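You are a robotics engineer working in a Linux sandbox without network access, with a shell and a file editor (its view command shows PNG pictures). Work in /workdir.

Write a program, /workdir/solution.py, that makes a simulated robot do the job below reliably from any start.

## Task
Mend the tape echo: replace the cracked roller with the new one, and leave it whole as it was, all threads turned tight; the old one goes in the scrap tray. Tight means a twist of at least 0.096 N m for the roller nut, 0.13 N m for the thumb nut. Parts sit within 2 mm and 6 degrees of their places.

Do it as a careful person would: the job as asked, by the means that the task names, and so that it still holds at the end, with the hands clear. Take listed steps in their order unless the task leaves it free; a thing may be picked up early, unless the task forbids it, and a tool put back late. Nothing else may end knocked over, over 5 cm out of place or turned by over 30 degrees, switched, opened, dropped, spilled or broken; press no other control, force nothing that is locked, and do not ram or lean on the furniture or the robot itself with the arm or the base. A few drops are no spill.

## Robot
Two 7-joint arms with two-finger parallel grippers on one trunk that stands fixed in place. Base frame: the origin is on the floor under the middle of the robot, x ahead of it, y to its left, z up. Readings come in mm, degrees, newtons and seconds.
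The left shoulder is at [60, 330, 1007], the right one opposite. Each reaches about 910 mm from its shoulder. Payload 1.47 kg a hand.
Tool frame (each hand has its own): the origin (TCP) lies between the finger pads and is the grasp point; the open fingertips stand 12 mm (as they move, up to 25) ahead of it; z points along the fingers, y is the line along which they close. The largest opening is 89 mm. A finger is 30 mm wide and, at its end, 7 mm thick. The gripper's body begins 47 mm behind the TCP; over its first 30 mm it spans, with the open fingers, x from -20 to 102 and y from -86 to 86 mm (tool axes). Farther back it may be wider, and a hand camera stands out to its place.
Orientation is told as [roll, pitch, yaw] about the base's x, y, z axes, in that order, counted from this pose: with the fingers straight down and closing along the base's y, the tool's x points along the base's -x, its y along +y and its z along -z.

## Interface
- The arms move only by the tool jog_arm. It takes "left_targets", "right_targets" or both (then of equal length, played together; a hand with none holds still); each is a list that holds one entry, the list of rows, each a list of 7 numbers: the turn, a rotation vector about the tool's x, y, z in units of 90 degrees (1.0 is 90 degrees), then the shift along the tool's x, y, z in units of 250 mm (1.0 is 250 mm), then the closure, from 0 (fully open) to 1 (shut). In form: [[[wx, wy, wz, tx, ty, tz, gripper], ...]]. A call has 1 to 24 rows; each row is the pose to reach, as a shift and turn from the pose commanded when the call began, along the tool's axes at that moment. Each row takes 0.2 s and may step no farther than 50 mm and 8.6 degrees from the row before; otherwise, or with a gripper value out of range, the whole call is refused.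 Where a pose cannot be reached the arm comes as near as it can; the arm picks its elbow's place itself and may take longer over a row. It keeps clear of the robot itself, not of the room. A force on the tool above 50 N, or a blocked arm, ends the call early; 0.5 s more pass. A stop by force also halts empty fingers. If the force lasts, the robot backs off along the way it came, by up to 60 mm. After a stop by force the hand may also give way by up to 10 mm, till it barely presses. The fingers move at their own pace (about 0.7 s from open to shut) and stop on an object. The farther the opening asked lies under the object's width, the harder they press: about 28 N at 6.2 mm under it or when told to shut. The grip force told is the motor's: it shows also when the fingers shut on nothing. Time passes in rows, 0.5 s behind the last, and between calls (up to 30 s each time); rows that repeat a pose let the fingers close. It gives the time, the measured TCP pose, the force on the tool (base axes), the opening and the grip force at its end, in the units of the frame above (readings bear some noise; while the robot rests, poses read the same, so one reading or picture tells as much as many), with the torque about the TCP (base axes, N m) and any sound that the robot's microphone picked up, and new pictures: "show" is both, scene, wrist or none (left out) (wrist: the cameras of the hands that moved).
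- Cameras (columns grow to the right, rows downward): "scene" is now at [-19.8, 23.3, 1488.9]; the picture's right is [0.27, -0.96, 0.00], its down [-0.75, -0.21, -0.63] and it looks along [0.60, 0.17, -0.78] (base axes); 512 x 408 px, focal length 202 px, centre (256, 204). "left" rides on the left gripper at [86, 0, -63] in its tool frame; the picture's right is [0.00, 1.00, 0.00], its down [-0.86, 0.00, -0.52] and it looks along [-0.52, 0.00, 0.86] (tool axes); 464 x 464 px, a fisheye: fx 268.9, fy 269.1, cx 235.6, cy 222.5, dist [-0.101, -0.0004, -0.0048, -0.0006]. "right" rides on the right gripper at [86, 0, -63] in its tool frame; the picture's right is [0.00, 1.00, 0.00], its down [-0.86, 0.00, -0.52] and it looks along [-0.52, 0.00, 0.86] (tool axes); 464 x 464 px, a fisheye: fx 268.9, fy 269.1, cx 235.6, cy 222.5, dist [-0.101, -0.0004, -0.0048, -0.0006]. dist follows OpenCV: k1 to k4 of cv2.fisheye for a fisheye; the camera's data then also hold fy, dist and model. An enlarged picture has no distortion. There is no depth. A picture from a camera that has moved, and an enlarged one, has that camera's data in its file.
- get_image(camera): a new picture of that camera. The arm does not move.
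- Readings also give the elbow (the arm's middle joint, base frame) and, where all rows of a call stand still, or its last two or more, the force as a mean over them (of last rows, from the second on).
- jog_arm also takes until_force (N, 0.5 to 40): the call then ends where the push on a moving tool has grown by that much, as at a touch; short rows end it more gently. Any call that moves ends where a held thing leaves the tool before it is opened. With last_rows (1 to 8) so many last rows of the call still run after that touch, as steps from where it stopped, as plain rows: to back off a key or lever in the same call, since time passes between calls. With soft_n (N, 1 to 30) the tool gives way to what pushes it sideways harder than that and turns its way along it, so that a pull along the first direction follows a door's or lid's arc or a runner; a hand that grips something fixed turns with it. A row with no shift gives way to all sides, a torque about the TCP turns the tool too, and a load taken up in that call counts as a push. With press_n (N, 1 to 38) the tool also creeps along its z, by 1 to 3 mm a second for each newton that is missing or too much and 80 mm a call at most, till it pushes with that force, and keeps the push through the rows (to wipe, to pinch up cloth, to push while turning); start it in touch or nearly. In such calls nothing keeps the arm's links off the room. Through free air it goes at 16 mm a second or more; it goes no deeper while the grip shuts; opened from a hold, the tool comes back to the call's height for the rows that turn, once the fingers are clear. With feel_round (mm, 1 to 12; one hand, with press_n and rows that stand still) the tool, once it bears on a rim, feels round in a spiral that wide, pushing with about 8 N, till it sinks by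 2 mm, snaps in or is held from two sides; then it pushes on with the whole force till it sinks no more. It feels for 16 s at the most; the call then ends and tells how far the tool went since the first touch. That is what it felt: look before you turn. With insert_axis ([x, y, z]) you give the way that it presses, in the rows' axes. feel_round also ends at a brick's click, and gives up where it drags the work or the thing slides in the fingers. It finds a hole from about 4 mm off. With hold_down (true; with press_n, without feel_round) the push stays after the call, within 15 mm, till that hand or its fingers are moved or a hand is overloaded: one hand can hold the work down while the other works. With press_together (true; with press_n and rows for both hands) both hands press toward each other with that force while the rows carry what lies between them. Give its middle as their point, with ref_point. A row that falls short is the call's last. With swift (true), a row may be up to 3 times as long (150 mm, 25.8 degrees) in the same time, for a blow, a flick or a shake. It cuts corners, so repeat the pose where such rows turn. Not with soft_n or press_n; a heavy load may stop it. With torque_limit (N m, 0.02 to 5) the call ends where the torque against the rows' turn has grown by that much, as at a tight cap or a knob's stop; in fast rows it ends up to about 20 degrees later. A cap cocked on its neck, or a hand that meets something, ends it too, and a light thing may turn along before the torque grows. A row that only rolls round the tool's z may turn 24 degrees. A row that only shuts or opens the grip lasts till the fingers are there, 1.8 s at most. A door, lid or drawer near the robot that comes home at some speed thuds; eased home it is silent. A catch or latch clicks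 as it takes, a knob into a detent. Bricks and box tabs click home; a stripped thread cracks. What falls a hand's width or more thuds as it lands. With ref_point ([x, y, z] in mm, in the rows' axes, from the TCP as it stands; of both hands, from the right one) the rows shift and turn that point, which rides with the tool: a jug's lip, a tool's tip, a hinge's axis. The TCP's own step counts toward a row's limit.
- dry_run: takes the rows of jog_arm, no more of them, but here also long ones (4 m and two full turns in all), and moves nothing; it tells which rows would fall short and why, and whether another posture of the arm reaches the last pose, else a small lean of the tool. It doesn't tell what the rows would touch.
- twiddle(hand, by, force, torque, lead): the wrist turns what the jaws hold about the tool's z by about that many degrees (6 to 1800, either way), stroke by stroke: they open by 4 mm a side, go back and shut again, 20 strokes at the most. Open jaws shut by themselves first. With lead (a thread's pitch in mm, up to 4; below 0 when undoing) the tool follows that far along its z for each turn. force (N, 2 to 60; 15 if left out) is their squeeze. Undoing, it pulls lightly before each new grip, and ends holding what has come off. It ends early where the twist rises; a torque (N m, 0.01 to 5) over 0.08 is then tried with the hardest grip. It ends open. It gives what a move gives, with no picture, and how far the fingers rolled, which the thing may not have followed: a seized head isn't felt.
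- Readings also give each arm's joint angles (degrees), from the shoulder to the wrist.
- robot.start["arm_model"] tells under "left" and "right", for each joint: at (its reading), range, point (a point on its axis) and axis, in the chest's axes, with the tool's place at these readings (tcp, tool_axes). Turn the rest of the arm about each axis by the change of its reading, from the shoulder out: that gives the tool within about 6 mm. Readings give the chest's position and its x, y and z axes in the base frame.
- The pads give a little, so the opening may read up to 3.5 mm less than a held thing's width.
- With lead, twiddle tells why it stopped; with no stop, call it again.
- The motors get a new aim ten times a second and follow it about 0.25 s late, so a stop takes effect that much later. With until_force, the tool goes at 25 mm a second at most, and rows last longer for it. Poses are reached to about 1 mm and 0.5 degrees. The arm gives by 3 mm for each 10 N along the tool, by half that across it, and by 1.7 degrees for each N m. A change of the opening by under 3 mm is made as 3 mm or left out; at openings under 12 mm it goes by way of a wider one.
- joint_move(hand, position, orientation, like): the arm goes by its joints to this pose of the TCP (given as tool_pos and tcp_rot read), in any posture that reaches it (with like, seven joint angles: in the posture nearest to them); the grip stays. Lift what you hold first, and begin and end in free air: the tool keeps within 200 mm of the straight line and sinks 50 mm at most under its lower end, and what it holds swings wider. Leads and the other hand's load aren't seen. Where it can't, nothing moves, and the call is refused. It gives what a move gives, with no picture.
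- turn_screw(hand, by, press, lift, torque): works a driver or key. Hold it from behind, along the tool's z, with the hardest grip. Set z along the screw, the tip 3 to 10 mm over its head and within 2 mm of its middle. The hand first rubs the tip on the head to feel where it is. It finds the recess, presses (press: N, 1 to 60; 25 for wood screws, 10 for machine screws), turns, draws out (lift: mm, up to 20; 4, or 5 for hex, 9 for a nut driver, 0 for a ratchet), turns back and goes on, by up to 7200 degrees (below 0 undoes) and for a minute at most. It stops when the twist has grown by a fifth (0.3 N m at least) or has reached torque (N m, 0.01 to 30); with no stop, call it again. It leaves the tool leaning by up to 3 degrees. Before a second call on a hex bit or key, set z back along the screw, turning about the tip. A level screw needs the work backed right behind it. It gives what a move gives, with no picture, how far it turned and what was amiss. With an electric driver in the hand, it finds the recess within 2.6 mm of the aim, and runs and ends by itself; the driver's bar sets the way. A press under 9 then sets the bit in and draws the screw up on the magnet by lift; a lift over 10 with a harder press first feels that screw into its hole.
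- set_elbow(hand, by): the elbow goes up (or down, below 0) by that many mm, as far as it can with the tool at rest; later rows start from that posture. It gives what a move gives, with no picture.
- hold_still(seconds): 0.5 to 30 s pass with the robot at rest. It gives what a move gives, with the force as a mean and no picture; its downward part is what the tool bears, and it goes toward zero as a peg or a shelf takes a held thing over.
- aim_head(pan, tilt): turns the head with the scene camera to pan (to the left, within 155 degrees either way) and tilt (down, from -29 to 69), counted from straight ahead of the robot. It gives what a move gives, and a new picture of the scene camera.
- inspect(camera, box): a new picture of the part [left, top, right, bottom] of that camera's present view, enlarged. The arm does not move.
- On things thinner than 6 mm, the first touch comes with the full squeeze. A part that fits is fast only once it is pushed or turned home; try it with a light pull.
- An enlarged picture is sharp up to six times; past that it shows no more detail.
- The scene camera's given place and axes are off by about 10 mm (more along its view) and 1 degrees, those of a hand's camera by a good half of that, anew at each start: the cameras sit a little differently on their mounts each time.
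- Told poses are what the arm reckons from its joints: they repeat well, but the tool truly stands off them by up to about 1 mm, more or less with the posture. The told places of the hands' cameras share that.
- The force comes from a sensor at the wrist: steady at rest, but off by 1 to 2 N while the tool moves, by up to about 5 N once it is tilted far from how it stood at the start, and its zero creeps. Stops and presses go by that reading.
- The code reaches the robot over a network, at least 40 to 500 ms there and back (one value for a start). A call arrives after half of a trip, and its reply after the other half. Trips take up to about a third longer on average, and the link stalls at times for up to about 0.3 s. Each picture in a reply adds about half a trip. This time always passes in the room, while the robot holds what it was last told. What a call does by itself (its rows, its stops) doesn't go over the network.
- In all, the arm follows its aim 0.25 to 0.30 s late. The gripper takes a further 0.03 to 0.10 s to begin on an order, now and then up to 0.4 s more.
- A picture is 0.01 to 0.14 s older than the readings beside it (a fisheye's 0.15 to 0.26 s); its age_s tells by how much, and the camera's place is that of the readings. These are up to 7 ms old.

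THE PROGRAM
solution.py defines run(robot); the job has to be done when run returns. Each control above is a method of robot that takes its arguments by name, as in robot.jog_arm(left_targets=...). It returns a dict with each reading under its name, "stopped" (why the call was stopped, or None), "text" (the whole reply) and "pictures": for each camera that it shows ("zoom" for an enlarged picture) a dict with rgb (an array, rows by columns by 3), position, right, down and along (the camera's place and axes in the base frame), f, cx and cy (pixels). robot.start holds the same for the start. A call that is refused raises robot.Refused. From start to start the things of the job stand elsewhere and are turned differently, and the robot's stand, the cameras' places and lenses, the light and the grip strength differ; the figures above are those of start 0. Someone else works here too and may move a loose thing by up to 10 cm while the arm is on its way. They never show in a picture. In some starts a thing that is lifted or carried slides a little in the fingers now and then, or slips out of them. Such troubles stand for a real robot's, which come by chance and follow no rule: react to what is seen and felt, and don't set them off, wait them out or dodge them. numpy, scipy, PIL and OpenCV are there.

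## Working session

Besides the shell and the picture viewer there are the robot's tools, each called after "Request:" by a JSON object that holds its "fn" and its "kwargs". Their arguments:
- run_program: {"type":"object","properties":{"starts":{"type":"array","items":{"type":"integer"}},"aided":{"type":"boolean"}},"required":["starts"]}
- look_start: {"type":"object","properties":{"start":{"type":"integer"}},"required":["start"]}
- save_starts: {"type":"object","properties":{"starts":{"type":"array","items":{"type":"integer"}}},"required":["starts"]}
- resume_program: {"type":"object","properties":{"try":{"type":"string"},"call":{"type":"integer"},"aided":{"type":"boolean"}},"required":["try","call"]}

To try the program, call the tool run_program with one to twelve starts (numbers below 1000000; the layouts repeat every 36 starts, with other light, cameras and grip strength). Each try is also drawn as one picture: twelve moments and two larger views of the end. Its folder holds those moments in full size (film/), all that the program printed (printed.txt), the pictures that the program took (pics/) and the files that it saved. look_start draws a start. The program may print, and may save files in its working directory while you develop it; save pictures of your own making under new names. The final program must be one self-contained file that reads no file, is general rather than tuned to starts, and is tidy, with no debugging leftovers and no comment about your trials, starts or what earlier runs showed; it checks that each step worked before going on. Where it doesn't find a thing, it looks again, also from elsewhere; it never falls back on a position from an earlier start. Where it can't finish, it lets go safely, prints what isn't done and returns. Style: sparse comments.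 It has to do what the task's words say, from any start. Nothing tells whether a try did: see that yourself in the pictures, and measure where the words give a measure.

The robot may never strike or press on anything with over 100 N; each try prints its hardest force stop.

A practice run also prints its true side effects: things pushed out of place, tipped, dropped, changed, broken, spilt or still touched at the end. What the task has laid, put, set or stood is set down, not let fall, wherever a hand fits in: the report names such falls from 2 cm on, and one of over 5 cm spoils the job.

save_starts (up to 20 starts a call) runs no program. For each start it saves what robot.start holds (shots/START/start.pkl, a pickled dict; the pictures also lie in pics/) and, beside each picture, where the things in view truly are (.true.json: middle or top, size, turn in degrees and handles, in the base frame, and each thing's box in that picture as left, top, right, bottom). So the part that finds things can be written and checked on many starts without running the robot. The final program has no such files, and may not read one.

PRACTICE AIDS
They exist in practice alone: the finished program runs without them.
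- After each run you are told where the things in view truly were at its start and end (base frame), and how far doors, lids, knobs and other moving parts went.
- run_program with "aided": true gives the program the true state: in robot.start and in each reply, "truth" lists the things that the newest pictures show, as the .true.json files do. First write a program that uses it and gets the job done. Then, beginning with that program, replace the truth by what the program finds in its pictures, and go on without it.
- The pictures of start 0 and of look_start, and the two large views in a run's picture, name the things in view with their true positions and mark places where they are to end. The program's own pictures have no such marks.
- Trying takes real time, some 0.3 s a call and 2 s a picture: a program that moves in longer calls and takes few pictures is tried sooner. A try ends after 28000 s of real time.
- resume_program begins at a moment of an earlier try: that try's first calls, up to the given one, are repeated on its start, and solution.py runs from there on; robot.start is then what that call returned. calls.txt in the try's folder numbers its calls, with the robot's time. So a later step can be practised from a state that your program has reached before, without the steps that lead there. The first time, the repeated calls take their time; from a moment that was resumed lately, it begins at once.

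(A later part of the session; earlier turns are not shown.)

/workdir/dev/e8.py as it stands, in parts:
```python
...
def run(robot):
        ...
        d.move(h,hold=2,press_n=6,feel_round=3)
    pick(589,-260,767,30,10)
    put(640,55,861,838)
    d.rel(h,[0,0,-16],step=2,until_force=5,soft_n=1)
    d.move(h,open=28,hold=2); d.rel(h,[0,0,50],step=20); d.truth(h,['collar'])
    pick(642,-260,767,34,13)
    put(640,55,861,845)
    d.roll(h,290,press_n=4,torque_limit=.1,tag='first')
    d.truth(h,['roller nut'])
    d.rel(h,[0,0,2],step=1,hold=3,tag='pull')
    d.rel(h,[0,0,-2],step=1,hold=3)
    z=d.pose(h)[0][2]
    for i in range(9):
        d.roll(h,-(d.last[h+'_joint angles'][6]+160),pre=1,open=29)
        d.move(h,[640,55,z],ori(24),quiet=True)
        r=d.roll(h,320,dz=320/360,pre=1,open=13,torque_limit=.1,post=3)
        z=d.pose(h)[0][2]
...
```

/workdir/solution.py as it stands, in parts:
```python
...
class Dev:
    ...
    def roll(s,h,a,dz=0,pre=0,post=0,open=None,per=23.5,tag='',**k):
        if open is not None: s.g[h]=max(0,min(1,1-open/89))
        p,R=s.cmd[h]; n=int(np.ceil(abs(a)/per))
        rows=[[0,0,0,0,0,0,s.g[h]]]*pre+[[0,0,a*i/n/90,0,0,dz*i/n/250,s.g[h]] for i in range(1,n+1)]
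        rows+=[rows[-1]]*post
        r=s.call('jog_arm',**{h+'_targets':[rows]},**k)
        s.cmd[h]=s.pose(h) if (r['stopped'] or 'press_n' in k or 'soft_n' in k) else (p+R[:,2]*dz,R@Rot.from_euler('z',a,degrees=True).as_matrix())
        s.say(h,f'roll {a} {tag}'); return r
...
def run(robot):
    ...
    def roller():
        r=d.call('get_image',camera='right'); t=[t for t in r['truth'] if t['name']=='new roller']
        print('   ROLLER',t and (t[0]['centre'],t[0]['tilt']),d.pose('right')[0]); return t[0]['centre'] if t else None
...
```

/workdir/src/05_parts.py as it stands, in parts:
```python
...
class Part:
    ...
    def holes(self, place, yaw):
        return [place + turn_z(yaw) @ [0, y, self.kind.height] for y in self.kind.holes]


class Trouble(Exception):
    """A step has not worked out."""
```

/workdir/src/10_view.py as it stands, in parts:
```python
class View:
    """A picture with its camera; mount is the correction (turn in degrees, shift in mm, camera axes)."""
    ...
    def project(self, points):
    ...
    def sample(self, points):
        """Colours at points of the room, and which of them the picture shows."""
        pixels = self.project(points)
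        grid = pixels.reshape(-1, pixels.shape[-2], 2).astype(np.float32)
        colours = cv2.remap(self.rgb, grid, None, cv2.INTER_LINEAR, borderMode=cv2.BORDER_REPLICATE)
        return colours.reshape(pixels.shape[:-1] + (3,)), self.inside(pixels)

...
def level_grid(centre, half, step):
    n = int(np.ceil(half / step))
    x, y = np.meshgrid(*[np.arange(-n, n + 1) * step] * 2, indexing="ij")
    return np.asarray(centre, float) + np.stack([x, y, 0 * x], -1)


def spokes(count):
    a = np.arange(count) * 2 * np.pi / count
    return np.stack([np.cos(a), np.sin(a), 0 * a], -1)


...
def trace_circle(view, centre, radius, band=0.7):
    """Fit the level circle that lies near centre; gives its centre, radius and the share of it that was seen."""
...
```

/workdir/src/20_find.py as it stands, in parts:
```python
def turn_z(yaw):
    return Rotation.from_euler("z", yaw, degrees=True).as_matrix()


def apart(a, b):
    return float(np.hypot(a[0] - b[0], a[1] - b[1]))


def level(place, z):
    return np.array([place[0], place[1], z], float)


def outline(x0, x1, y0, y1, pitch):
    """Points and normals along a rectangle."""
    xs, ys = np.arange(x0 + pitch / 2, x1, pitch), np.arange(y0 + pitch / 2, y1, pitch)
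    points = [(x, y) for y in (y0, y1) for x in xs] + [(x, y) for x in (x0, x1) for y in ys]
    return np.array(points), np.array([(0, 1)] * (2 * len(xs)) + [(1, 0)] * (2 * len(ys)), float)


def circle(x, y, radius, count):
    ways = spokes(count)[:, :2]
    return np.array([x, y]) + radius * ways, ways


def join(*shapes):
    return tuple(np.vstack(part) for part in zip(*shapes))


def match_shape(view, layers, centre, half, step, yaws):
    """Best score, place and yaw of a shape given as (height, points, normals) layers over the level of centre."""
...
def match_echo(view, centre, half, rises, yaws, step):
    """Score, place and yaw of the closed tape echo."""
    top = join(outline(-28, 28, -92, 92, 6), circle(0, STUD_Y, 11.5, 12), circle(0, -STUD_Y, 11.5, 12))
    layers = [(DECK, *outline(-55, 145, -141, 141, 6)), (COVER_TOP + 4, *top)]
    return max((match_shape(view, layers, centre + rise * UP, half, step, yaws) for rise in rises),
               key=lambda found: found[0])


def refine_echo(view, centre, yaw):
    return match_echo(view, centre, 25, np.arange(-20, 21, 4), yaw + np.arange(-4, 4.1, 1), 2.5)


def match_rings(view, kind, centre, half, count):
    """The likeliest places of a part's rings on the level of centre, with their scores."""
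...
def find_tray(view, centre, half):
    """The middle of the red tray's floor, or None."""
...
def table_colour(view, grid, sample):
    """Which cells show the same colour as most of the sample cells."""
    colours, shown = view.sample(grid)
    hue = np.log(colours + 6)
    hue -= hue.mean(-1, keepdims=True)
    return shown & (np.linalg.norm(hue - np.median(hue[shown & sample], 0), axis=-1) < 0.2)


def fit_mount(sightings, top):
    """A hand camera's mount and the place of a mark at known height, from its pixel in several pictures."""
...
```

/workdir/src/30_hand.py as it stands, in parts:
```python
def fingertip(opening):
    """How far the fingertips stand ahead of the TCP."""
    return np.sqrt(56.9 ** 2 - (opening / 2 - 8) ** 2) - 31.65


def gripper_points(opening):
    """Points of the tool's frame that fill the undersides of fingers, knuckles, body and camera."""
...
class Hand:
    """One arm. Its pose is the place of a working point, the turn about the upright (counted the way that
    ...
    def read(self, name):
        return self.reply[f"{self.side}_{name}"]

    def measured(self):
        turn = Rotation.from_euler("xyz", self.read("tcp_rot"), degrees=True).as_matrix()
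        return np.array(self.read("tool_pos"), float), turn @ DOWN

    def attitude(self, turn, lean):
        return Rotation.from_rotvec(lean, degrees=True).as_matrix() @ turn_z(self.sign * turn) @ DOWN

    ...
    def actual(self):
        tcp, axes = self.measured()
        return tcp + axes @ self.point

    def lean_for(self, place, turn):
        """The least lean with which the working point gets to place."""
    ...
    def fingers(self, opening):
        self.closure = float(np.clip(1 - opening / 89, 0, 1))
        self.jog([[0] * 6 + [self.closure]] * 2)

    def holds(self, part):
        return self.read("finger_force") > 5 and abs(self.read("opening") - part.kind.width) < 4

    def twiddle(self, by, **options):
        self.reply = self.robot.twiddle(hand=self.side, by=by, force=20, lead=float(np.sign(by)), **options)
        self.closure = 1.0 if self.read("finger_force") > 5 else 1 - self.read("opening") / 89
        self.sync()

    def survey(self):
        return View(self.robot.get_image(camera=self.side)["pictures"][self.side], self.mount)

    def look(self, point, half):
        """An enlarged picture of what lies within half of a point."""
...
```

View /tmp/m.png

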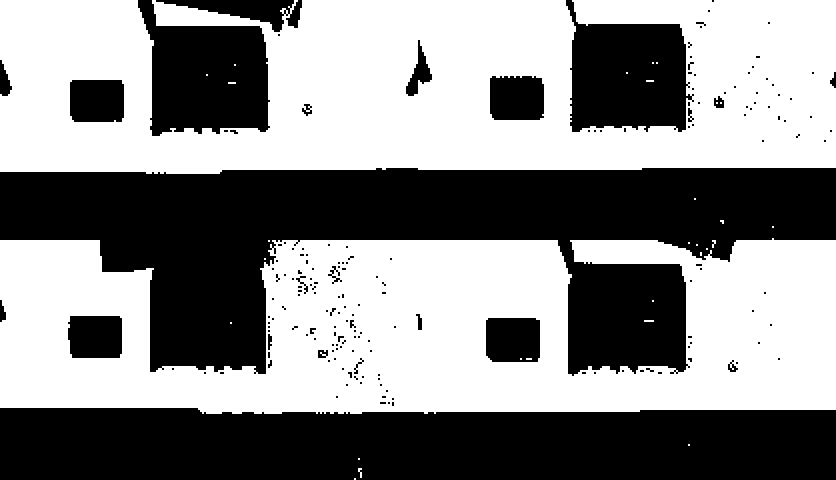

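```bash
cd /workdir
sed -i 's/    hue = np.log(colours + 6)/    hue = np.log(cv2.blur(colours, (3, 3)) + 6)/' src/20_find.py
cat > src/40_bench.py <<'E'


class Bench:
    """What is known of the echo and the table, and the looking that keeps it true."""

    def __init__(self, robot):
        self.robot = robot
        self.hands = [Hand(robot, "left"), Hand(robot, "right")]
        self.busy = None
        self.origin, self.yaw = None, 0.0
        self.parts, self.tray = [], None
        self.grid = self.bare = None

    def at(self, x, y, z):
        return self.origin + turn_z(self.yaw) @ [x, y, z]

    def local(self, points):
        return (points - self.origin) @ turn_z(self.yaw)

    def use(self, hand):
        if self.busy not in (None, hand):
            self.rest(self.busy)
        self.busy = hand
        return hand

    def nearest(self, place):
        return min(self.hands, key=lambda hand: apart(hand.shoulder, place))

    def rise(self, hand):
        if hand.place[2] < self.origin[2] + CARRY - 2:
            hand.go(level(hand.place, self.origin[2] + CARRY), step=25)

    def over(self, hand, place, turn, height=CARRY):
        self.rise(hand)
        hand.go(level(place, self.origin[2] + height), turn, step=30, hold=1)

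    def rest(self, hand):
        self.over(hand, hand.shoulder + [350, 0, 0], 25, 260)

    def boxes(self, but=None):
        """Everything that stands on the table, as boxes in the echo's frame."""
        boxes = [BODY, CHAMBER, *FITTINGS]
        things = [(self.tray - TRAY_FLOOR * UP, TRAY_HALF, TRAY_RIM)] if self.tray is not None else []
        for part in self.parts:
            if part is not but and not part.lost:
                half = max(0, part.kind.length - part.kind.width) / 2
                things += [(part.place + turn_z(part.yaw) @ [0, y, 0], part.kind.width / 2, part.kind.height)
                           for y in np.linspace(-half, half, 1 + int(half / 16))]
        for place, half, height in things:
            x, y, z = self.local(place)
            boxes.append((x - half, x + half, y - half, y + half, z + height))
        return np.array(boxes)

    def gaps(self, points, but=None):
        """Distance of each point from the nearest thing on the table."""
        boxes, (x, y, z) = self.boxes(but), np.moveaxis(self.local(points)[..., None], -2, 0)
        dx, dy = np.maximum(boxes[:, 0] - x, x - boxes[:, 1]), np.maximum(boxes[:, 2] - y, y - boxes[:, 3])
        return np.linalg.norm(np.maximum([dx, dy, z - boxes[:, 4]], 0), axis=0).min(-1)

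    def support(self, place):
        """The height over the table at which a loose thing would lie there."""
        x, y, _ = self.local(place)
        tops = [top for x0, x1, y0, y1, top in (BODY, CHAMBER) if x0 < x < x1 and y0 < y < y1]
        if self.tray is not None and np.all(np.abs(self.local(self.tray)[:2] - (x, y)) < (44, 59)):
            tops.append(TRAY_FLOOR)
        for part in self.parts:
            offset = np.abs((place - part.place) @ turn_z(part.yaw))
            if not part.lost and offset[0] < part.kind.width / 2 and offset[1] < part.kind.length / 2:
                tops.append(part.place[2] + part.kind.height - self.origin[2])
        return max(tops, default=0.0)

    def find_echo(self):
        ahead = np.mean([hand.shoulder for hand in self.hands], 0) + [640, 0, -260]
        views = [View(hand.lens) for hand in self.hands]
        for side in (0, 150, -150, None):
            found = []
            for view in views:
                _, place, yaw = match_echo(view, ahead, 350, np.arange(-90, 91, 15), np.arange(-42, 43, 3), 5)
                found.append(refine_echo(view, place, yaw))
            for _, place, yaw in sorted(found, key=lambda guess: -guess[0]):
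                if self.confirm_echo(place, yaw):
                    return
            if side is not None:
                hand = self.nearest(ahead + [0, side, 0])
                hand.go(ahead + [-130, side, 330], 15, hold=1)
                views = [hand.survey()]
                hand.go(hand.shoulder + [350, 0, 50], 25)
        raise Trouble("the tape echo is nowhere to be seen")

    def confirm_echo(self, place, yaw):
        for hand in self.hands:
            hand.go(hand.shoulder + [350, 0, 50], 25)
        hand = self.use(self.nearest(place))
        hand.go(place + [-40, 0, 280], 15, hold=1)
        score, self.origin, self.yaw = refine_echo(hand.survey(), place, yaw)
        return score > 0.4

    def calibrate(self, hand):
        """Find how the hand's camera sits, from a thumb nut that is touched and then seen from several sides."""
        self.use(hand)
        top = self.at(0, hand.sign * STUD_Y, COVER_TOP + THUMB_NUT.height)
        hand.point = np.array([0, 0, fingertip(8)])
        self.over(hand, top - [30, 0, 0], 20, top[2] - self.origin[2] + 55)
        top = sight(hand.look(top, 38), THUMB_NUT, top, 22)
        if top is None:
            raise Trouble("a thumb nut is not to be seen")
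        hand.fingers(8)
        hand.go(top + 20 * UP)
        if not hand.go(top - 20 * UP, step=1.6, until_force=2.5):
            raise Trouble("a thumb nut is not to be felt")
        top[2] = hand.actual[2] - THUMB_NUT.width / 2 * np.radians(np.linalg.norm(hand.lean))
        hand.go(top + 16 * UP)
        hand.fingers(70)
        sightings = []
        for turn, far in ((20, 1), (20, 0), (80, 0), (140, 0), (200, 0), (200, 1), (110, 1)):
            hand.go(top + [-30 * far, 0, 16 + 40 * far], turn, hold=1)
            view = hand.look(top, 28)
            seen = sight(view, THUMB_NUT, top, 14)
            if seen is not None:
                sightings.append((view.picture, view.project(seen)))
        if len(sightings) < 5:
            raise Trouble("a thumb nut is not to be seen from all sides")
        mount, top, misfit = fit_mount(sightings, top)
        if misfit > 0.3:
            raise Trouble(f"the {hand.side} camera's pictures do not agree")
        hand.mount = mount
        self.origin = top - turn_z(self.yaw) @ [0, hand.sign * STUD_Y, COVER_TOP + THUMB_NUT.height]

    def measure_echo(self):
        """The echo's frame as the hand that will move the cover sees it."""
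        hand = self.use(self.nearest(self.origin))
        self.over(hand, self.origin, 90 + hand.sign * self.yaw, CARRY + 20)
        tops = [self.at(0, y, COVER_TOP + THUMB_NUT.height) for y in (-STUD_Y, STUD_Y)]
        right, left = (sight(hand.look(top, 26), THUMB_NUT, top, 12) for top in tops)
        if right is None or left is None or abs(apart(left, right) - 2 * STUD_Y) > 2:
            raise Trouble("the thumb nuts are not where they belong")
        self.origin = level((left + right) / 2, self.origin[2])
        self.yaw = np.degrees(np.arctan2(right[0] - left[0], left[1] - right[1]))

    def map_table(self, roller):
        """Note where the table is bare, where the tray stands and where the new roller seems to be."""
        self.grid = level_grid(self.origin, 520, 5)
        self.bare = np.zeros(self.grid.shape[:2], bool)
        gaps, best = self.gaps(self.grid), 0.0
        for hand in sorted(self.hands, key=lambda hand: hand is not self.busy):
            self.use(hand).fingers(89)
            self.over(hand, self.at(-60, hand.sign * 260, 0), 20, 220)
            view = hand.survey()
            self.bare |= table_colour(view, self.grid, (gaps > 15) & (gaps < 80))
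            if self.tray is None:
                self.tray = find_tray(view, self.origin, 520)
            top = level(hand.place + [50, 0, 0], self.origin[2] + roller.kind.height)
            for score, place in match_rings(view, roller.kind, top, 260, 12):
                if score > best and self.support(place) == 0:
                    best, roller.place, roller.lost = score, level(place, self.origin[2]), False

    def measure(self, hand, part, half=14):
        """Correct the part's place from close pictures; false if it is not there."""
        seen = [sight(hand.look(hole, half + max(part.kind.rings) + 3), part.kind, hole, half)
                for hole in part.holes(part.place, part.yaw)]
        if any(hole is None for hole in seen) or abs(apart(seen[0], seen[-1]) - np.ptp(part.kind.holes)) > 3:
            return False
        part.place = np.mean(seen, 0) - part.kind.height * UP
        if len(seen) > 1:
            part.yaw = np.degrees(np.arctan2(seen[0][0] - seen[1][0], seen[1][1] - seen[0][1]))
        return True

    def gauge(self, hand, part):
        """How high the part sits over its seat; None unless it is on its stud or spindle."""
        rises = []
        for hole in part.holes(part.seat, self.yaw):
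            view = hand.look(hole + 4 * UP, max(part.kind.rings) + 12)
            slant = (hole - view.origin)[:2]
            for rise in np.arange(0, part.tip - part.seat[2] - part.kind.hollow + 3, 3):
                seen = sight(view, part.kind, hole + rise * UP, 3)
                if seen is not None:
                    ray = seen - view.origin
                    seen = view.origin + ray * (slant @ ray[:2]) / (ray[:2] @ ray[:2])
                    steep = np.hypot(*slant) < 40
                    if steep or apart(seen, hole) < 1.8:
                        rises.append(rise if steep else seen[2] - hole[2])
                        break
            else:
                return None
        return max(rises, key=abs)

    def guesses(self, view, part, centre):
        """Places and yaws at which the part seems to lie near centre, on whatever is under it."""
        spots = level_grid(centre, 90, 15).reshape(-1, 3)
        found = []
        for height in {self.support(spot) for spot in spots}:
            top = level(centre, self.origin[2] + height + part.kind.height)
            if part.kind.length:
                x, y = part.kind.width / 2, part.kind.length / 2
                shape = join(outline(-x, x, -y, y, 4), *[circle(0, y, part.kind.rings[0], 12) for y in part.kind.holes])
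                matches = [match_shape(view, [(0, *shape)], top, 90, 2, self.yaw + np.arange(-88, 89, 2))]
            else:
                matches = [(*match, 0.0) for match in match_rings(view, part.kind, top, 90, 4)]
            others = [other for other in self.parts if other is not part and not other.lost and not other.kind.length]
            found += [(score, place - part.kind.height * UP, yaw) for score, place, yaw in matches
                      if score > 0.25 and abs(self.support(place) - height) < 1
                      and all(apart(place, other.place) > 10 for other in others)]
        return [guess[1:] for guess in sorted(found, key=lambda guess: -guess[0])[:3]]

    def search(self, part):
        """Look for a part that has been moved or has fallen, outward from where it was last."""
        last = part.place
        part.fitted, part.lost = False, True
        if part.tip and apart(last, part.seat) < 15:
            hand = self.use(self.nearest(part.seat))
            hand.fingers(70)
            self.over(hand, part.seat, 90 + hand.sign * self.yaw)
            rise = self.gauge(hand, part)
            if rise is not None:
                part.place, part.yaw, part.fitted, part.lost = part.seat + rise * UP, self.yaw, True, False
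                return
        tiles = [self.at(x, y, 0) for x in (-90, 40, 170) for y in np.arange(-520, 521, 130)]
        for centre in [last] + sorted(tiles, key=lambda tile: apart(tile, last)):
            hand = self.use(self.nearest(centre))
            hand.fingers(89)
            self.over(hand, level([min(centre[0] + 30, self.origin[0] + 40), centre[1]], 0), 20, 200)
            view = hand.look(level(centre, self.origin[2] + self.support(centre)), 110 + part.kind.length / 2)
            for part.place, part.yaw in self.guesses(view, part, centre):
                if self.measure(hand, part, 8):
                    part.lost = False
                    return
        part.place = last
        raise Trouble(f"the {part.name} is nowhere to be seen")

    def spot_tray(self, hand):
        """Bring the hand over the tray, wherever that stands now."""
        tiles = [self.at(-40, hand.sign * y, 0) for y in (280, 440, 150)]
        for centre in [self.tray, self.tray] * (self.tray is not None) + tiles:
            for _ in range(3):
                self.over(hand, centre, 20)
                seen = find_tray(hand.survey(), level(centre, self.origin[2]), 300)
                if seen is None:
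                    break
                self.tray, moved, centre = seen, apart(seen, centre), seen
                if moved < 15:
                    return
        raise Trouble("the scrap tray is nowhere to be seen")

    def best_turn(self, hand, part, place, yaw, turns=None):
        """The turn of the hand that leaves the most room round a grip on the part at place, and that room."""
        if turns is None:
            turns = [hand.sign * yaw + turn for turn in (90, 270)] if part.kind.length else range(15, 300, 15)
        points = gripper_points(part.kind.width + 12) - hand.point
        rated = []
        for turn in turns:
            lean = hand.lean_for(place, turn)
            axes = hand.attitude(turn, lean)
            room = min(self.gaps(place + points @ axes.T, part).min(), 20)
            rated.append((room - 0.02 * turn - abs(lean @ axes[:, 0]), turn, room))
        return max(rated)[1:]

    def free_spot(self, hand, part, hands):
        """A bare place near the hand at which to lay the part, within easy reach of the given hands."""
        free = self.bare & (self.gaps(self.grid, part) > 8)
        room = cv2.distanceTransform(free.astype(np.uint8), cv2.DIST_L2, 5) * 5
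        half = max(part.kind.holes)
        shifts = [np.rint(turn_z(self.yaw)[:2, 1] * y / 5).astype(int) for y in np.linspace(-half, half, 5)]
        room = np.min([np.roll(room, shift, (0, 1)) for shift in shifts], 0) - part.kind.width / 2
        usable = (room > 20) & (self.local(self.grid)[..., 0] < 40)
        for other in hands:
            reach = np.linalg.norm((self.grid - other.shoulder)[..., :2], axis=-1)
            usable &= (reach > 400) & (reach < 680)
        cost = np.linalg.norm((self.grid - hand.place)[..., :2], axis=-1) - 4 * np.minimum(room, 40)
        for place in self.grid[usable][np.argsort(cost[usable])][:600:4]:
            turn, gap = self.best_turn(hand, part, place, self.yaw)
            if gap > 10:
                return place, turn
        raise Trouble(f"there is no room to lay the {part.name} down")
E
cat > src/50_job.py <<'E'


def grip_point(kind):
    """Where the middle of a gripped part's underside lies in the tool's frame."""
    return np.array([kind.aside, 0, fingertip(kind.width) + kind.bite])


class Job(Bench):
    """The handling of the parts. A step raises Trouble where it fails, and can then be begun again."""

    def prepare(self):
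        self.find_echo()
        for hand in sorted(self.hands, key=lambda hand: hand is not self.busy):
            self.persist(self.calibrate, hand)
        self.persist(self.measure_echo)

        def fitted(name, kind, y, z, tip):
            return Part(name, kind, self.at(0, y, z), self.origin[2] + tip, self.at(0, y, z), self.yaw)

        self.parts = [fitted("left thumb nut", THUMB_NUT, STUD_Y, COVER_TOP, STUD_TIP),
                      fitted("right thumb nut", THUMB_NUT, -STUD_Y, COVER_TOP, STUD_TIP),
                      fitted("head cover", COVER, 0, COVER_TOP - COVER.height, STUD_TIP),
                      fitted("roller nut", ROLLER_NUT, SPINDLE_Y, 82, SPINDLE_TIP),
                      fitted("spacer collar", COLLAR, SPINDLE_Y, 74, SPINDLE_TIP),
                      fitted("cracked roller", OLD_ROLLER, SPINDLE_Y, 60, SPINDLE_TIP),
                      fitted("new roller", NEW_ROLLER, SPINDLE_Y, 60, SPINDLE_TIP)]
        roller = self.parts[-1]
        roller.fitted, roller.lost = False, True
        self.map_table(roller)
        if roller.lost or not self.approach(self.use(self.nearest(roller.place)), roller):
            self.search(roller)

    def persist(self, step, *arguments):
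        for left in reversed(range(TRIES)):
            try:
                return step(*arguments)
            except Trouble as trouble:
                print(f"Trouble: {trouble}.")
                self.recover()
                if not left:
                    raise

    def recover(self):
        """Empty the working hand and lift it clear."""
        hand = self.busy
        part = hand.load
        try:
            if part:
                hand.go(hold=3)
                self.park(hand, part)
        except Trouble:
            if not hand.holds(part):
                part.place, part.fitted, part.lost, hand.load = hand.place, False, True, None
        if not hand.load:
            hand.fingers(max(hand.read("opening"), part.kind.width + 12 if part else 36))
            self.rise(hand)

    def seat_turn(self, hand, part):
        """The turn at which the fingers go in beside the tape, or across the cover."""
        return hand.sign * self.yaw + (90 if part.kind.length else 180)

    def approach(self, hand, part):
        """Bring the open hand over the part; false if it is not there."""
        hand.point = grip_point(part.kind)
        self.rise(hand)
        hand.fingers(part.kind.width + 12)
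        if part.fitted:
            self.over(hand, part.place, self.seat_turn(hand, part), max(CARRY, self.local(part.place)[2] + 35))
        else:
            self.over(hand, part.place, self.best_turn(hand, part, part.place, part.yaw)[0])
        return self.measure(hand, part)

    def grasp(self, hand, part, turn):
        """Lower the open fingers round the part and shut them."""
        lean = hand.lean_for(part.place + 35 * UP, turn)
        hand.go(part.place + 35 * UP, turn, lean, hold=1)
        if not self.measure(hand, part, 6):
            part.lost = True
            raise Trouble(f"the {part.name} is no longer where it was")
        if part.kind.length:
            turn += (hand.sign * part.yaw + 90 - turn + 90) % 180 - 90
        lean = hand.lean_for(part.place, turn)
        sunk = 15 * np.sin(np.radians(np.linalg.norm(lean))) + 2 - part.kind.bite
        place = part.place + max(0, sunk) * UP
        hand.go(place + (part.kind.height + 3) * UP, turn, lean)
        if hand.go(place, lean=lean, step=4, until_force=8):
            hand.go(place + 35 * UP)
            raise Trouble(f"the fingers have met something at the {part.name}")
        hand.fingers(0)
        if not hand.holds(part):
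            hand.fingers(part.kind.width + 12)
            part.lost = True
            raise Trouble(f"the fingers have missed the {part.name}")

    def note_grip(self, hand, part):
        """Note how the part lies in the fingers while it still rests on what is under it."""
        hand.load = part
        self.measure(hand, part, 3)
        tcp, axes = hand.measured()
        hand.point = (part.place - tcp) @ axes
        self.slant = hand.lean @ axes
        self.twist = part.yaw - hand.sign * hand.turn
        self.held = self.in_hand(hand, part)

    def in_hand(self, hand, part):
        """Each hole of the held part as it seems in the tool's frame, and the seeming size of the rings."""
        tcp, axes = hand.measured()
        seen = []
        for hole in part.holes(tcp + axes @ hand.point, self.twist + hand.sign * hand.turn):
            view = hand.look(hole, max(part.kind.rings) + 8)
            place = sight(view, part.kind, hole, 7)
            if place is None:
                return None
            size = trace_circle(view, place, max(part.kind.rings), 0.6)[1]
            seen.append(((place - tcp) @ axes, size, (view.origin - tcp) @ axes))
        return seen

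    def check_grip(self, hand, part):
        """Allow for a slide in the fingers."""
        seen = self.in_hand(hand, part)
        if seen is None or self.held is None:
            raise Trouble(f"the {part.name} does not lie straight in the fingers")
        (was, size, eye), (now, new_size, _) = self.held[0], seen[0]
        slides = [np.linalg.norm(a[0] - b[0]) for a, b in zip(self.held, seen)]
        if max(slides) > 0.5:
            if part.kind.length and max(slides) > 1.5:
                raise Trouble(f"the {part.name} has slid in the fingers")
            if not part.kind.length:
                hand.point = hand.point + eye + (now - eye) * size / new_size - was
                self.held = self.in_hand(hand, part)

    def pick(self, part, hand=None):
        """Take up a loose part."""
        if part.lost or not self.approach(self.use(hand or self.nearest(part.place)), part):
            self.search(part)
            raise Trouble(f"the {part.name} has been found in another place")
        hand = self.busy
        turn, room = self.best_turn(hand, part, part.place, part.yaw)
        if room < 1:
            raise Trouble(f"the fingers have no room beside the {part.name}")
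        self.over(hand, part.place, turn)
        self.grasp(hand, part, turn)
        self.note_grip(hand, part)
        hand.go(hand.place + 15 * UP, step=8)
        return hand

    def set_down(self, hand, part, place, turn):
        lean = hand.attitude(turn, np.zeros(3)) @ self.slant
        if part.kind.length:
            turn += (hand.sign * (self.yaw - self.twist) - turn + 90) % 180 - 90
        self.over(hand, place, turn)
        hand.go(place + 30 * UP, lean=lean, step=25)
        landed = (hand.go(place + 6 * UP, lean=lean, step=5, until_force=5)
                  or hand.go(place - 6 * UP, lean=lean, step=1.6, until_force=3))
        if not landed or hand.actual[2] > place[2] + 7:
            self.bare &= np.linalg.norm((self.grid - place)[..., :2], axis=-1) > 30
            raise Trouble(f"the {part.name} has not come to stand")
        part.place, part.yaw, part.fitted = level(hand.actual, place[2]), self.twist + hand.sign * hand.turn, False
        self.release(hand, part)

    def release(self, hand, part):
        hand.load = None
        hand.fingers(part.kind.width + 12)
        hand.go(hand.place + 35 * UP, step=20, hold=1)

    def park(self, hand, part, hands=()):
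        self.rise(hand)
        self.set_down(hand, part, *self.free_spot(hand, part, [hand, *hands]))
        part.lost = not self.measure(hand, part)

    def fetch(self, hand, part):
        """Get a loose part upright into the hand, by way of the table if it lies too far off for that."""
        for _ in range(2):
            if not part.lost and apart(hand.shoulder, part.place) < 700:
                break
            self.park(self.pick(part), part, [hand])
        self.pick(part, hand)

    def unscrew(self, hand, nut):
        for _ in range(6):
            hand.twiddle(-1800)
            if hand.holds(nut):
                hand.load = nut
                return
        raise Trouble(f"the {nut.name} does not come off")

    def lift_off(self, part):
        """Take a part off its stud or spindle."""
        hand = self.use(self.nearest(part.seat))
        if not self.approach(hand, part):
            part.lost = True
            raise Trouble(f"the {part.name} is not on its seat")
        if part.kind.twist:
            for other in self.parts:
                if apart(other.seat, part.seat) < 1:
                    other.seat = level(part.place, other.seat[2])
        self.grasp(hand, part, self.seat_turn(hand, part))
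        if part.kind.twist:
            self.slant, self.twist = np.zeros(3), 0.0
            self.unscrew(hand, part)
        else:
            self.note_grip(hand, part)
        if hand.go(level(hand.place, max(part.tip + 4, hand.place[2] + 2)), step=4, until_force=15):
            self.release(hand, part)
            part.lost = True
            raise Trouble(f"the {part.name} sticks")
        part.fitted = False
        return hand

    def take_off(self, part, *hands):
        if part.lost:
            self.search(part)
        if part.fitted:
            self.park(self.lift_off(part), part, hands)
        elif self.local(part.place)[2] > DECK / 2:
            self.park(self.pick(part), part, hands)
        if part.lost:
            raise Trouble(f"the {part.name} is not where it was laid")

    def discard(self, part):
        hand = self.nearest(self.at(0, 280, 0) if self.tray is None else self.tray)
        if part.lost:
            self.search(part)
        if part.fitted and self.nearest(part.seat) is hand:
            self.lift_off(part)
        else:
            self.take_off(part, hand)
            self.fetch(hand, part)
        self.spot_tray(hand)
        self.set_down(hand, part, self.tray, 20)
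        if not self.measure(hand, part):
            part.lost = True
            raise Trouble(f"the {part.name} is not in the tray")

    def insert(self, hand, part, turn):
        """Lower the held part over the end of its stud or spindle: to its seat, or a nut to its first thread."""
        entry = part.tip - part.kind.hollow
        goal = entry - 1.2 if part.kind.twist else part.seat[2]
        self.over(hand, part.seat, turn)
        hand.go(level(part.seat, entry + part.kind.hollow + 6), hold=1)
        self.check_grip(hand, part)
        hand.go(level(part.seat, entry + 3), step=10, hold=1)
        hand.go(level(hand.place + part.seat - hand.actual, goal - 3), step=1.6, until_force=4)
        for _ in range(3):
            if hand.actual[2] < goal + 0.7:
                return
            hand.go(hold=2, press_n=6, feel_round=3)
            if part.kind.twist:
                return
            hand.go(level(hand.place, goal - 3), step=1.6, until_force=6)
        if hand.actual[2] > goal + 2:
            raise Trouble(f"the {part.name} does not go home")

    def start_thread(self, hand, nut):
        """Turn the nut on under a light push, and try it with a pull."""
        self.insert(hand, nut, 155 + 135 * hand.sign)
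        hand.go(turn=155 - 135 * hand.sign, lean=np.zeros(3), press_n=4)
        if not hand.go(hand.place + 7 * UP, step=1.2, until_force=4):
            raise Trouble(f"the {nut.name} has not caught its thread")
        hand.go(hand.place - 0.7 * UP)

    def tighten(self, hand, nut):
        for _ in range(6):
            hand.twiddle(1800, torque=nut.kind.twist)
            if "twist" in (hand.reply["stopped"] or ""):
                hand.go(hand.place + 35 * UP, step=20, hold=1)
                return
        raise Trouble(f"the {nut.name} does not come tight")

    def put_on(self, part):
        hand = self.nearest(part.seat)
        if part.lost:
            self.search(part)
        if part.fitted and not part.kind.twist and part.place[2] > part.seat[2] + 1.5:
            self.park(self.lift_off(part), part)
        if not part.fitted:
            self.fetch(hand, part)
            if part.kind.twist:
                self.start_thread(hand, part)
            else:
                turn = self.seat_turn(hand, part)
                if part.kind.length:
                    turn = hand.turn + hand.sign * (self.yaw - part.yaw)
                self.insert(hand, part, turn)
            part.place, part.yaw, part.fitted = level(part.seat, hand.actual[2]), self.yaw, True
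            self.release(hand, part)
        if part.kind.twist:
            self.use(hand).point = grip_point(part.kind)
            self.grasp(hand, part, self.seat_turn(hand, part))
            self.tighten(hand, part)
        rise = self.gauge(self.use(hand), part)
        if rise is None or abs(rise) > 1.5:
            part.lost = True
            raise Trouble(f"the {part.name} is not on its seat")
        part.place = part.seat


def run(robot):
    job = Job(robot)
    todo = ["everything"]
    try:
        job.prepare()
        left_nut, right_nut, cover, roller_nut, collar, old, new = job.parts
        steps = [(f"taking off the {part.name}", job.take_off, part)
                 for part in (left_nut, right_nut, cover, roller_nut, collar)]
        steps.append((f"laying the {old.name} in the scrap tray", job.discard, old))
        steps += [(f"fitting the {part.name}", job.put_on, part)
                  for part in (new, collar, roller_nut, cover, right_nut, left_nut)]
        todo = [name for name, _, _ in steps]
        for _, step, part in steps:
            job.persist(step, part)
            todo.pop(0)
    except (Trouble, robot.Refused) as trouble:
        print(f"Stopped: {trouble}. Not done: {', '.join(todo)}.")
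    if job.busy:
        job.rest(job.busy)
    if not todo:
        print("The roller is replaced and the echo is closed.")
E
cat > dev/harness.py <<'E'


# ---------------- development harness (not part of the final program) ----------------
import pickle as _pickle, sys as _sys, time as _time, traceback as _tb, json as _json
np.set_printoptions(precision=2, suppress=True, linewidth=220)
_LOG = None
_STATE = {"n": 0, "truth": [], "t": 0}


def _log(*a):
    _LOG.write(" ".join(str(x) for x in a) + "\n"); _LOG.flush()


def _stack():
    f, names = _sys._getframe(2), []
    while f:
        n = f.f_code.co_name
        if n not in ("jog", "follow", "persist", "run", "_run", "<module>", "<genexpr>", "<listcomp>", "wrapped", "call") and f.f_code.co_filename == _stack.__code__.co_filename:
            names.append(n)
        f = f.f_back
    return "/".join(names[::-1][-4:])


class _Proxy:
    def __init__(self, robot):
        self._r, self.start, self.Refused, self.replies = robot, robot.start, robot.Refused, []
        self._keep(robot.start)

    def _keep(self, r):
        d = dict(r); d["pictures"] = {k: {a: b for a, b in v.items() if a != "rgb"} for k, v in r.get("pictures", {}).items()}
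        self.replies.append(d)

    def __getattr__(self, name):
        def call(**k):
            r = getattr(self._r, name)(**k)
            _STATE["n"] += 1; n = _STATE["n"]; self._keep(r)
            if r.get("pictures") and "truth" in r: _STATE["truth"] = r["truth"]
            _STATE["t"] = r.get("time_s", _STATE["t"])
            h = k.get("hand") or ("left" if "left_targets" in k else "right" if "right_targets" in k else None)
            if h:
                o = {a: b for a, b in k.items() if not a.endswith("targets") and a != "hand"}
                _log(n, "t%.0f" % r["time_s"], _stack(), h[0], o or "", "p", r[h + "_tool_pos"], r[h + "_tcp_rot"], "F", r[h + "_force"], "Mz", r[h + "_moment"][2], "op", r[h + "_opening"], r[h + "_finger_force"], "j7", r[h + "_joint angles"][6], "el", r[h + "_elbow"][1])
                for l in r["text"].split("\n"):
                    if l and not l.startswith(("left_", "right_", "chest", "head pan", "time_s", "stops so far", "left joints allow", "right joints allow")):
                        _log("      >", l[:230].replace("the force on the tool changed by as much as was asked; the commanded pose now lies on the row's line, as far along as the tool got", "touch"))
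            else:
                _log(n, _stack(), name, k.get("camera", ""))
            return r
        return call


_NAMES = {THUMB_NUT: "thumb nut", ROLLER_NUT: "roller nut", COLLAR: "spacer collar", OLD_ROLLER: "cracked roller", NEW_ROLLER: "new roller", COVER: "head cover"}
_SIGHTS = []
_sight = sight


def sight(view, kind, centre, half):
    r = _sight(view, kind, centre, half)
    ts = [t for t in _STATE["truth"] if t["name"] == _NAMES[kind]]
    t = min(ts, key=lambda t: apart(t["centre"], centre)) if ts else None
    m = match_rings(view, kind, centre, half, 1)
    info = ""
    if m:
        c, rad, share = trace_circle(view, m[0][1], kind.rings[0])
        col = np.median(view.sample(c + kind.face * spokes(24))[0], 0)
        info = "score %.2f r %.2f share %.2f warm %.2f" % (m[0][0], rad, share, (col[0] - col[2]) / (col[0] + col[2] + 6))
    _log("      sight", _NAMES[kind], np.array(centre), "->", None if r is None else r - centre, info, "| true", t and (t["centre"], t.get("tilt"), t.get("yaw")))
    _SIGHTS.append(dict(n=_STATE["n"], name=_NAMES[kind], centre=np.array(centre), half=half, axes=view.axes, origin=view.origin, found=r, truth=t, stack=_stack()))
    return r


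def _trace(cls, name):
    f = getattr(cls, name)

    def wrapped(self, *a, **k):
        r = f(self, *a, **k)
        extra = ""
        if name in ("calibrate",): extra = (a[0].mount, self.origin)
        if name in ("measure_echo", "confirm_echo"): extra = (self.origin, self.yaw)
        if name in ("note_grip", "check_grip"): extra = (a[0].point, self.held and [(x[0], round(x[1], 2)) for x in self.held])
        if name == "map_table": extra = (self.tray, a[0].place, a[0].lost)
        _log("   ==", name, [getattr(x, "name", "") for x in a], r if not isinstance(r, Hand) else "", extra)
        return r
    setattr(cls, name, wrapped)


for _n in ("calibrate", "measure_echo", "confirm_echo", "map_table", "gauge", "search", "free_spot"): _trace(Bench, _n)
for _n in ("note_grip", "check_grip", "take_off", "put_on", "discard"): _trace(Job, _n)
_run = run
_print = print


def print(*a):
    _log("!!", *a); _print("#%d t%.0f" % (_STATE["n"], _STATE["t"]), *a)


def run(robot):
    global _LOG
    _LOG = open("log.txt", "w")
    proxy = _Proxy(robot); t0 = _time.time()
    try:
        _run(proxy)
    except Exception:
        print(_tb.format_exc()[-900:])
    finally:
        _pickle.dump(dict(replies=proxy.replies, sights=_SIGHTS), open("replies.pkl", "wb"))
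        _print("calls", _STATE["n"], "sim", _STATE["t"], "real %.0f" % (_time.time() - t0))
E
cat > dev/build.sh <<'E'
#!/bin/bash
# build.sh dev|final [extra files]
cd /workdir; m=$1; shift
if [ "$m" = final ]; then cat src/*.py > solution.py; else cat src/*.py "$@" dev/harness.py > solution.py; fi
python3 -m py_compile solution.py && wc -l solution.py
E
chmod +x dev/build.sh; dev/build.sh dev; python3 -m pyflakes solution.py 2>&1 | head
```

```text
1118 solution.py
python3.13: No module named pyflakes
```

Request:
{"fn": "run_program", "kwargs": {"starts": [0,1,8], "aided": true}}

```text
start 0: the program ran to its end; ended at 611 s after 147 calls; force stops 0; side effects: none; picture: runs/012_start0/film.png
truly, at the start (base frame, mm): new roller middle [567.0, -128.0, 747.0], turned 37.0 degrees; head cover middle [640.0, 80.0, 831.0], turned -90.0 degrees; thumb nut middle [640.0, 155.0, 845.0], turned -90.0 degrees; thumb nut middle [640.0, 5.0, 845.0], turned -90.0 degrees; echo scrap top [655.0, 360.0, 744.0], turned -90.0 degrees; scrap tray middle [655.0, 360.0, 752.0], turned -90.0 degrees; tape echo middle [679.0, 80.0, 793.0], turned -90.0 degrees
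truly, at the end (base frame, mm): new roller middle [567.0, -128.0, 747.0], turned 37.0 degrees; head cover middle [640.0, 80.0, 831.0], turned -90.0 degrees; thumb nut middle [525.0, 208.0, 746.0], turned 98.0 degrees; thumb nut middle [530.0, -22.0, 746.0], turned 16.0 degrees; cracked roller middle [640.0, 55.0, 807.0], turned -90.0 degrees; echo scrap top [655.0, 360.0, 744.0], turned -90.0 degrees; scrap tray middle [655.0, 360.0, 752.0], turned -90.0 degrees
#51 t75 Trouble: the thumb nuts are not where they belong.
#117 t575 Trouble: the head cover is not on its seat.
#139 t600 Trouble: the right hand did not get where it should (out of reach).
#141 t605 Trouble: the right hand did not get where it should (stopped in row 14 (right hand): the arm was blocked; the commanded pose is now the measured one).
#143 t607 Trouble: the right hand did not get where it should (stopped in row 2 (right hand): the arm was blocked; the commanded pose is now the measured one).
#145 t609 Trouble: the right hand did not get where it should (stopped in row 2 (right hand): the arm was blocked; the commanded pose is now the measured one).
#146 t610 Stopped: the right hand did not get where it should (stopped in row 2 (right hand): the arm was blocked; the commanded pose is now the measured one). Not done: taking off the head cover, taking off the roller nut, taking off the spacer collar, laying the cracked roller in the scrap tray, fitting the new roller, fitting the spacer collar, fitting the roller nut, fitting the head cover, fitting the right thumb nut, fitting the left thumb nut.
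#147 t611 on.py", line 1113, in run
    _run(proxy)
    ~~~~^^^^^^^
  File "solution.py", line 1009, in run
    job.rest(job.busy)
    ~~~~~~~~^^^^^^^^^^
  File "solution.py", line 458, in rest
    self.over(hand, hand.shoulder + [350, 0, 0], 25, 260)
    ~~~~~~~~~^^^^^^^^^^^^^^^^^^^^^^^^^^^^^^^^^^^^^^^^^^^^
  File "solution.py", line 455, in over
    hand.go(level(place, self.origin[2] + height), turn, step=30, hold=1)
    ~~~~~~~^^^^^^^^^^^^^^^^^^^^^^^^^^^^^^^^^^^^^^^^^^^^^^^^^^^^^^^^^^^^^^
  File "solution.py", line 373, in go
    if self.follow(stretch, guard):
       ~~~~~~~~~~~^^^^^^^^^^^^^^^^
  File "solution.py", line 393, in follow
    raise Trouble(f"the {self.side} hand did not get where it should ({stopped or 'out of reach'})")
<run_path>.Trouble: the right hand did not get where it should (stopped in row 2 (right hand): the arm was blocked; the commanded pose is now the measured one)

calls 147 sim 611.4 real 751

start 1: the program ran to its end; ended at 1433 s after 789 calls; force stops 0; side effects: none; picture: runs/012_start1/film.png
truly, at the start (base frame, mm): new roller middle [634.0, -318.0, 747.0], turned -104.0 degrees; head cover middle [640.0, -70.0, 831.0], turned -90.0 degrees; thumb nut middle [640.0, 5.0, 845.0], turned -90.0 degrees; thumb nut middle [640.0, -145.0, 845.0], turned -90.0 degrees; echo scrap top [655.0, 210.0, 744.0], turned -90.0 degrees
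truly, at the end (base frame, mm): new roller middle [634.0, -318.0, 747.0], turned -104.0 degrees; head cover middle [640.0, -70.0, 831.0], turned -90.0 degrees; thumb nut middle [530.0, 65.0, 746.0], turned 100.0 degrees; thumb nut middle [529.0, -199.0, 746.0], turned -111.0 degrees; cracked roller middle [640.0, -95.0, 807.0], turned -90.0 degrees; echo scrap top [655.0, 210.0, 744.0], turned -90.0 degrees; scrap tray middle [655.0, 210.0, 752.0], turned -90.0 degrees
#112 t522 Trouble: the head cover is not on its seat.
#279 t744 Trouble: the head cover is nowhere to be seen.
#449 t974 Trouble: the head cover is nowhere to be seen.
#617 t1201 Trouble: the head cover is nowhere to be seen.
#787 t1428 Trouble: the head cover is nowhere to be seen.
#788 t1430 Stopped: the head cover is nowhere to be seen. Not done: taking off the head cover, taking off the roller nut, taking off the spacer collar, laying the cracked roller in the scrap tray, fitting the new roller, fitting the spacer collar, fitting the roller nut, fitting the head cover, fitting the right thumb nut, fitting the left thumb nut.
calls 789 sim 1433.4 real 1306

start 8: the program ran to its end; ended at 91 s after 70 calls; force stops 0; side effects: none; picture: runs/012_start8/film.png
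truly, at the start (base frame, mm): new roller middle [571.0, -97.0, 747.0], turned -32.0 degrees; head cover middle [690.0, 80.0, 831.0], turned -90.0 degrees; thumb nut middle [690.0, 155.0, 845.0], turned -90.0 degrees; thumb nut middle [690.0, 5.0, 845.0], turned -90.0 degrees; echo scrap top [705.0, 360.0, 744.0], turned -90.0 degrees
truly, at the end (base frame, mm): new roller middle [571.0, -97.0, 747.0], turned -32.0 degrees; head cover middle [690.0, 80.0, 831.0], turned -90.0 degrees; thumb nut middle [690.0, 155.0, 845.0], turned -90.0 degrees; thumb nut middle [690.0, 5.0, 845.0], turned -90.0 degrees; cracked roller middle [690.0, 55.0, 807.0], turned -90.0 degrees; echo scrap top [705.0, 360.0, 744.0], turned -90.0 degrees; scrap tray middle [705.0, 360.0, 752.0], turned -90.0 degrees
#52 t77 Trouble: the thumb nuts are not where they belong.
#56 t80 Trouble: the thumb nuts are not where they belong.
#60 t82 Trouble: the thumb nuts are not where they belong.
#64 t84 Trouble: the thumb nuts are not where they belong.
#68 t86 Trouble: the thumb nuts are not where they belong.
#69 t88 Stopped: the thumb nuts are not where they belong. Not done: everything.
calls 70 sim 91.3 real 94
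```

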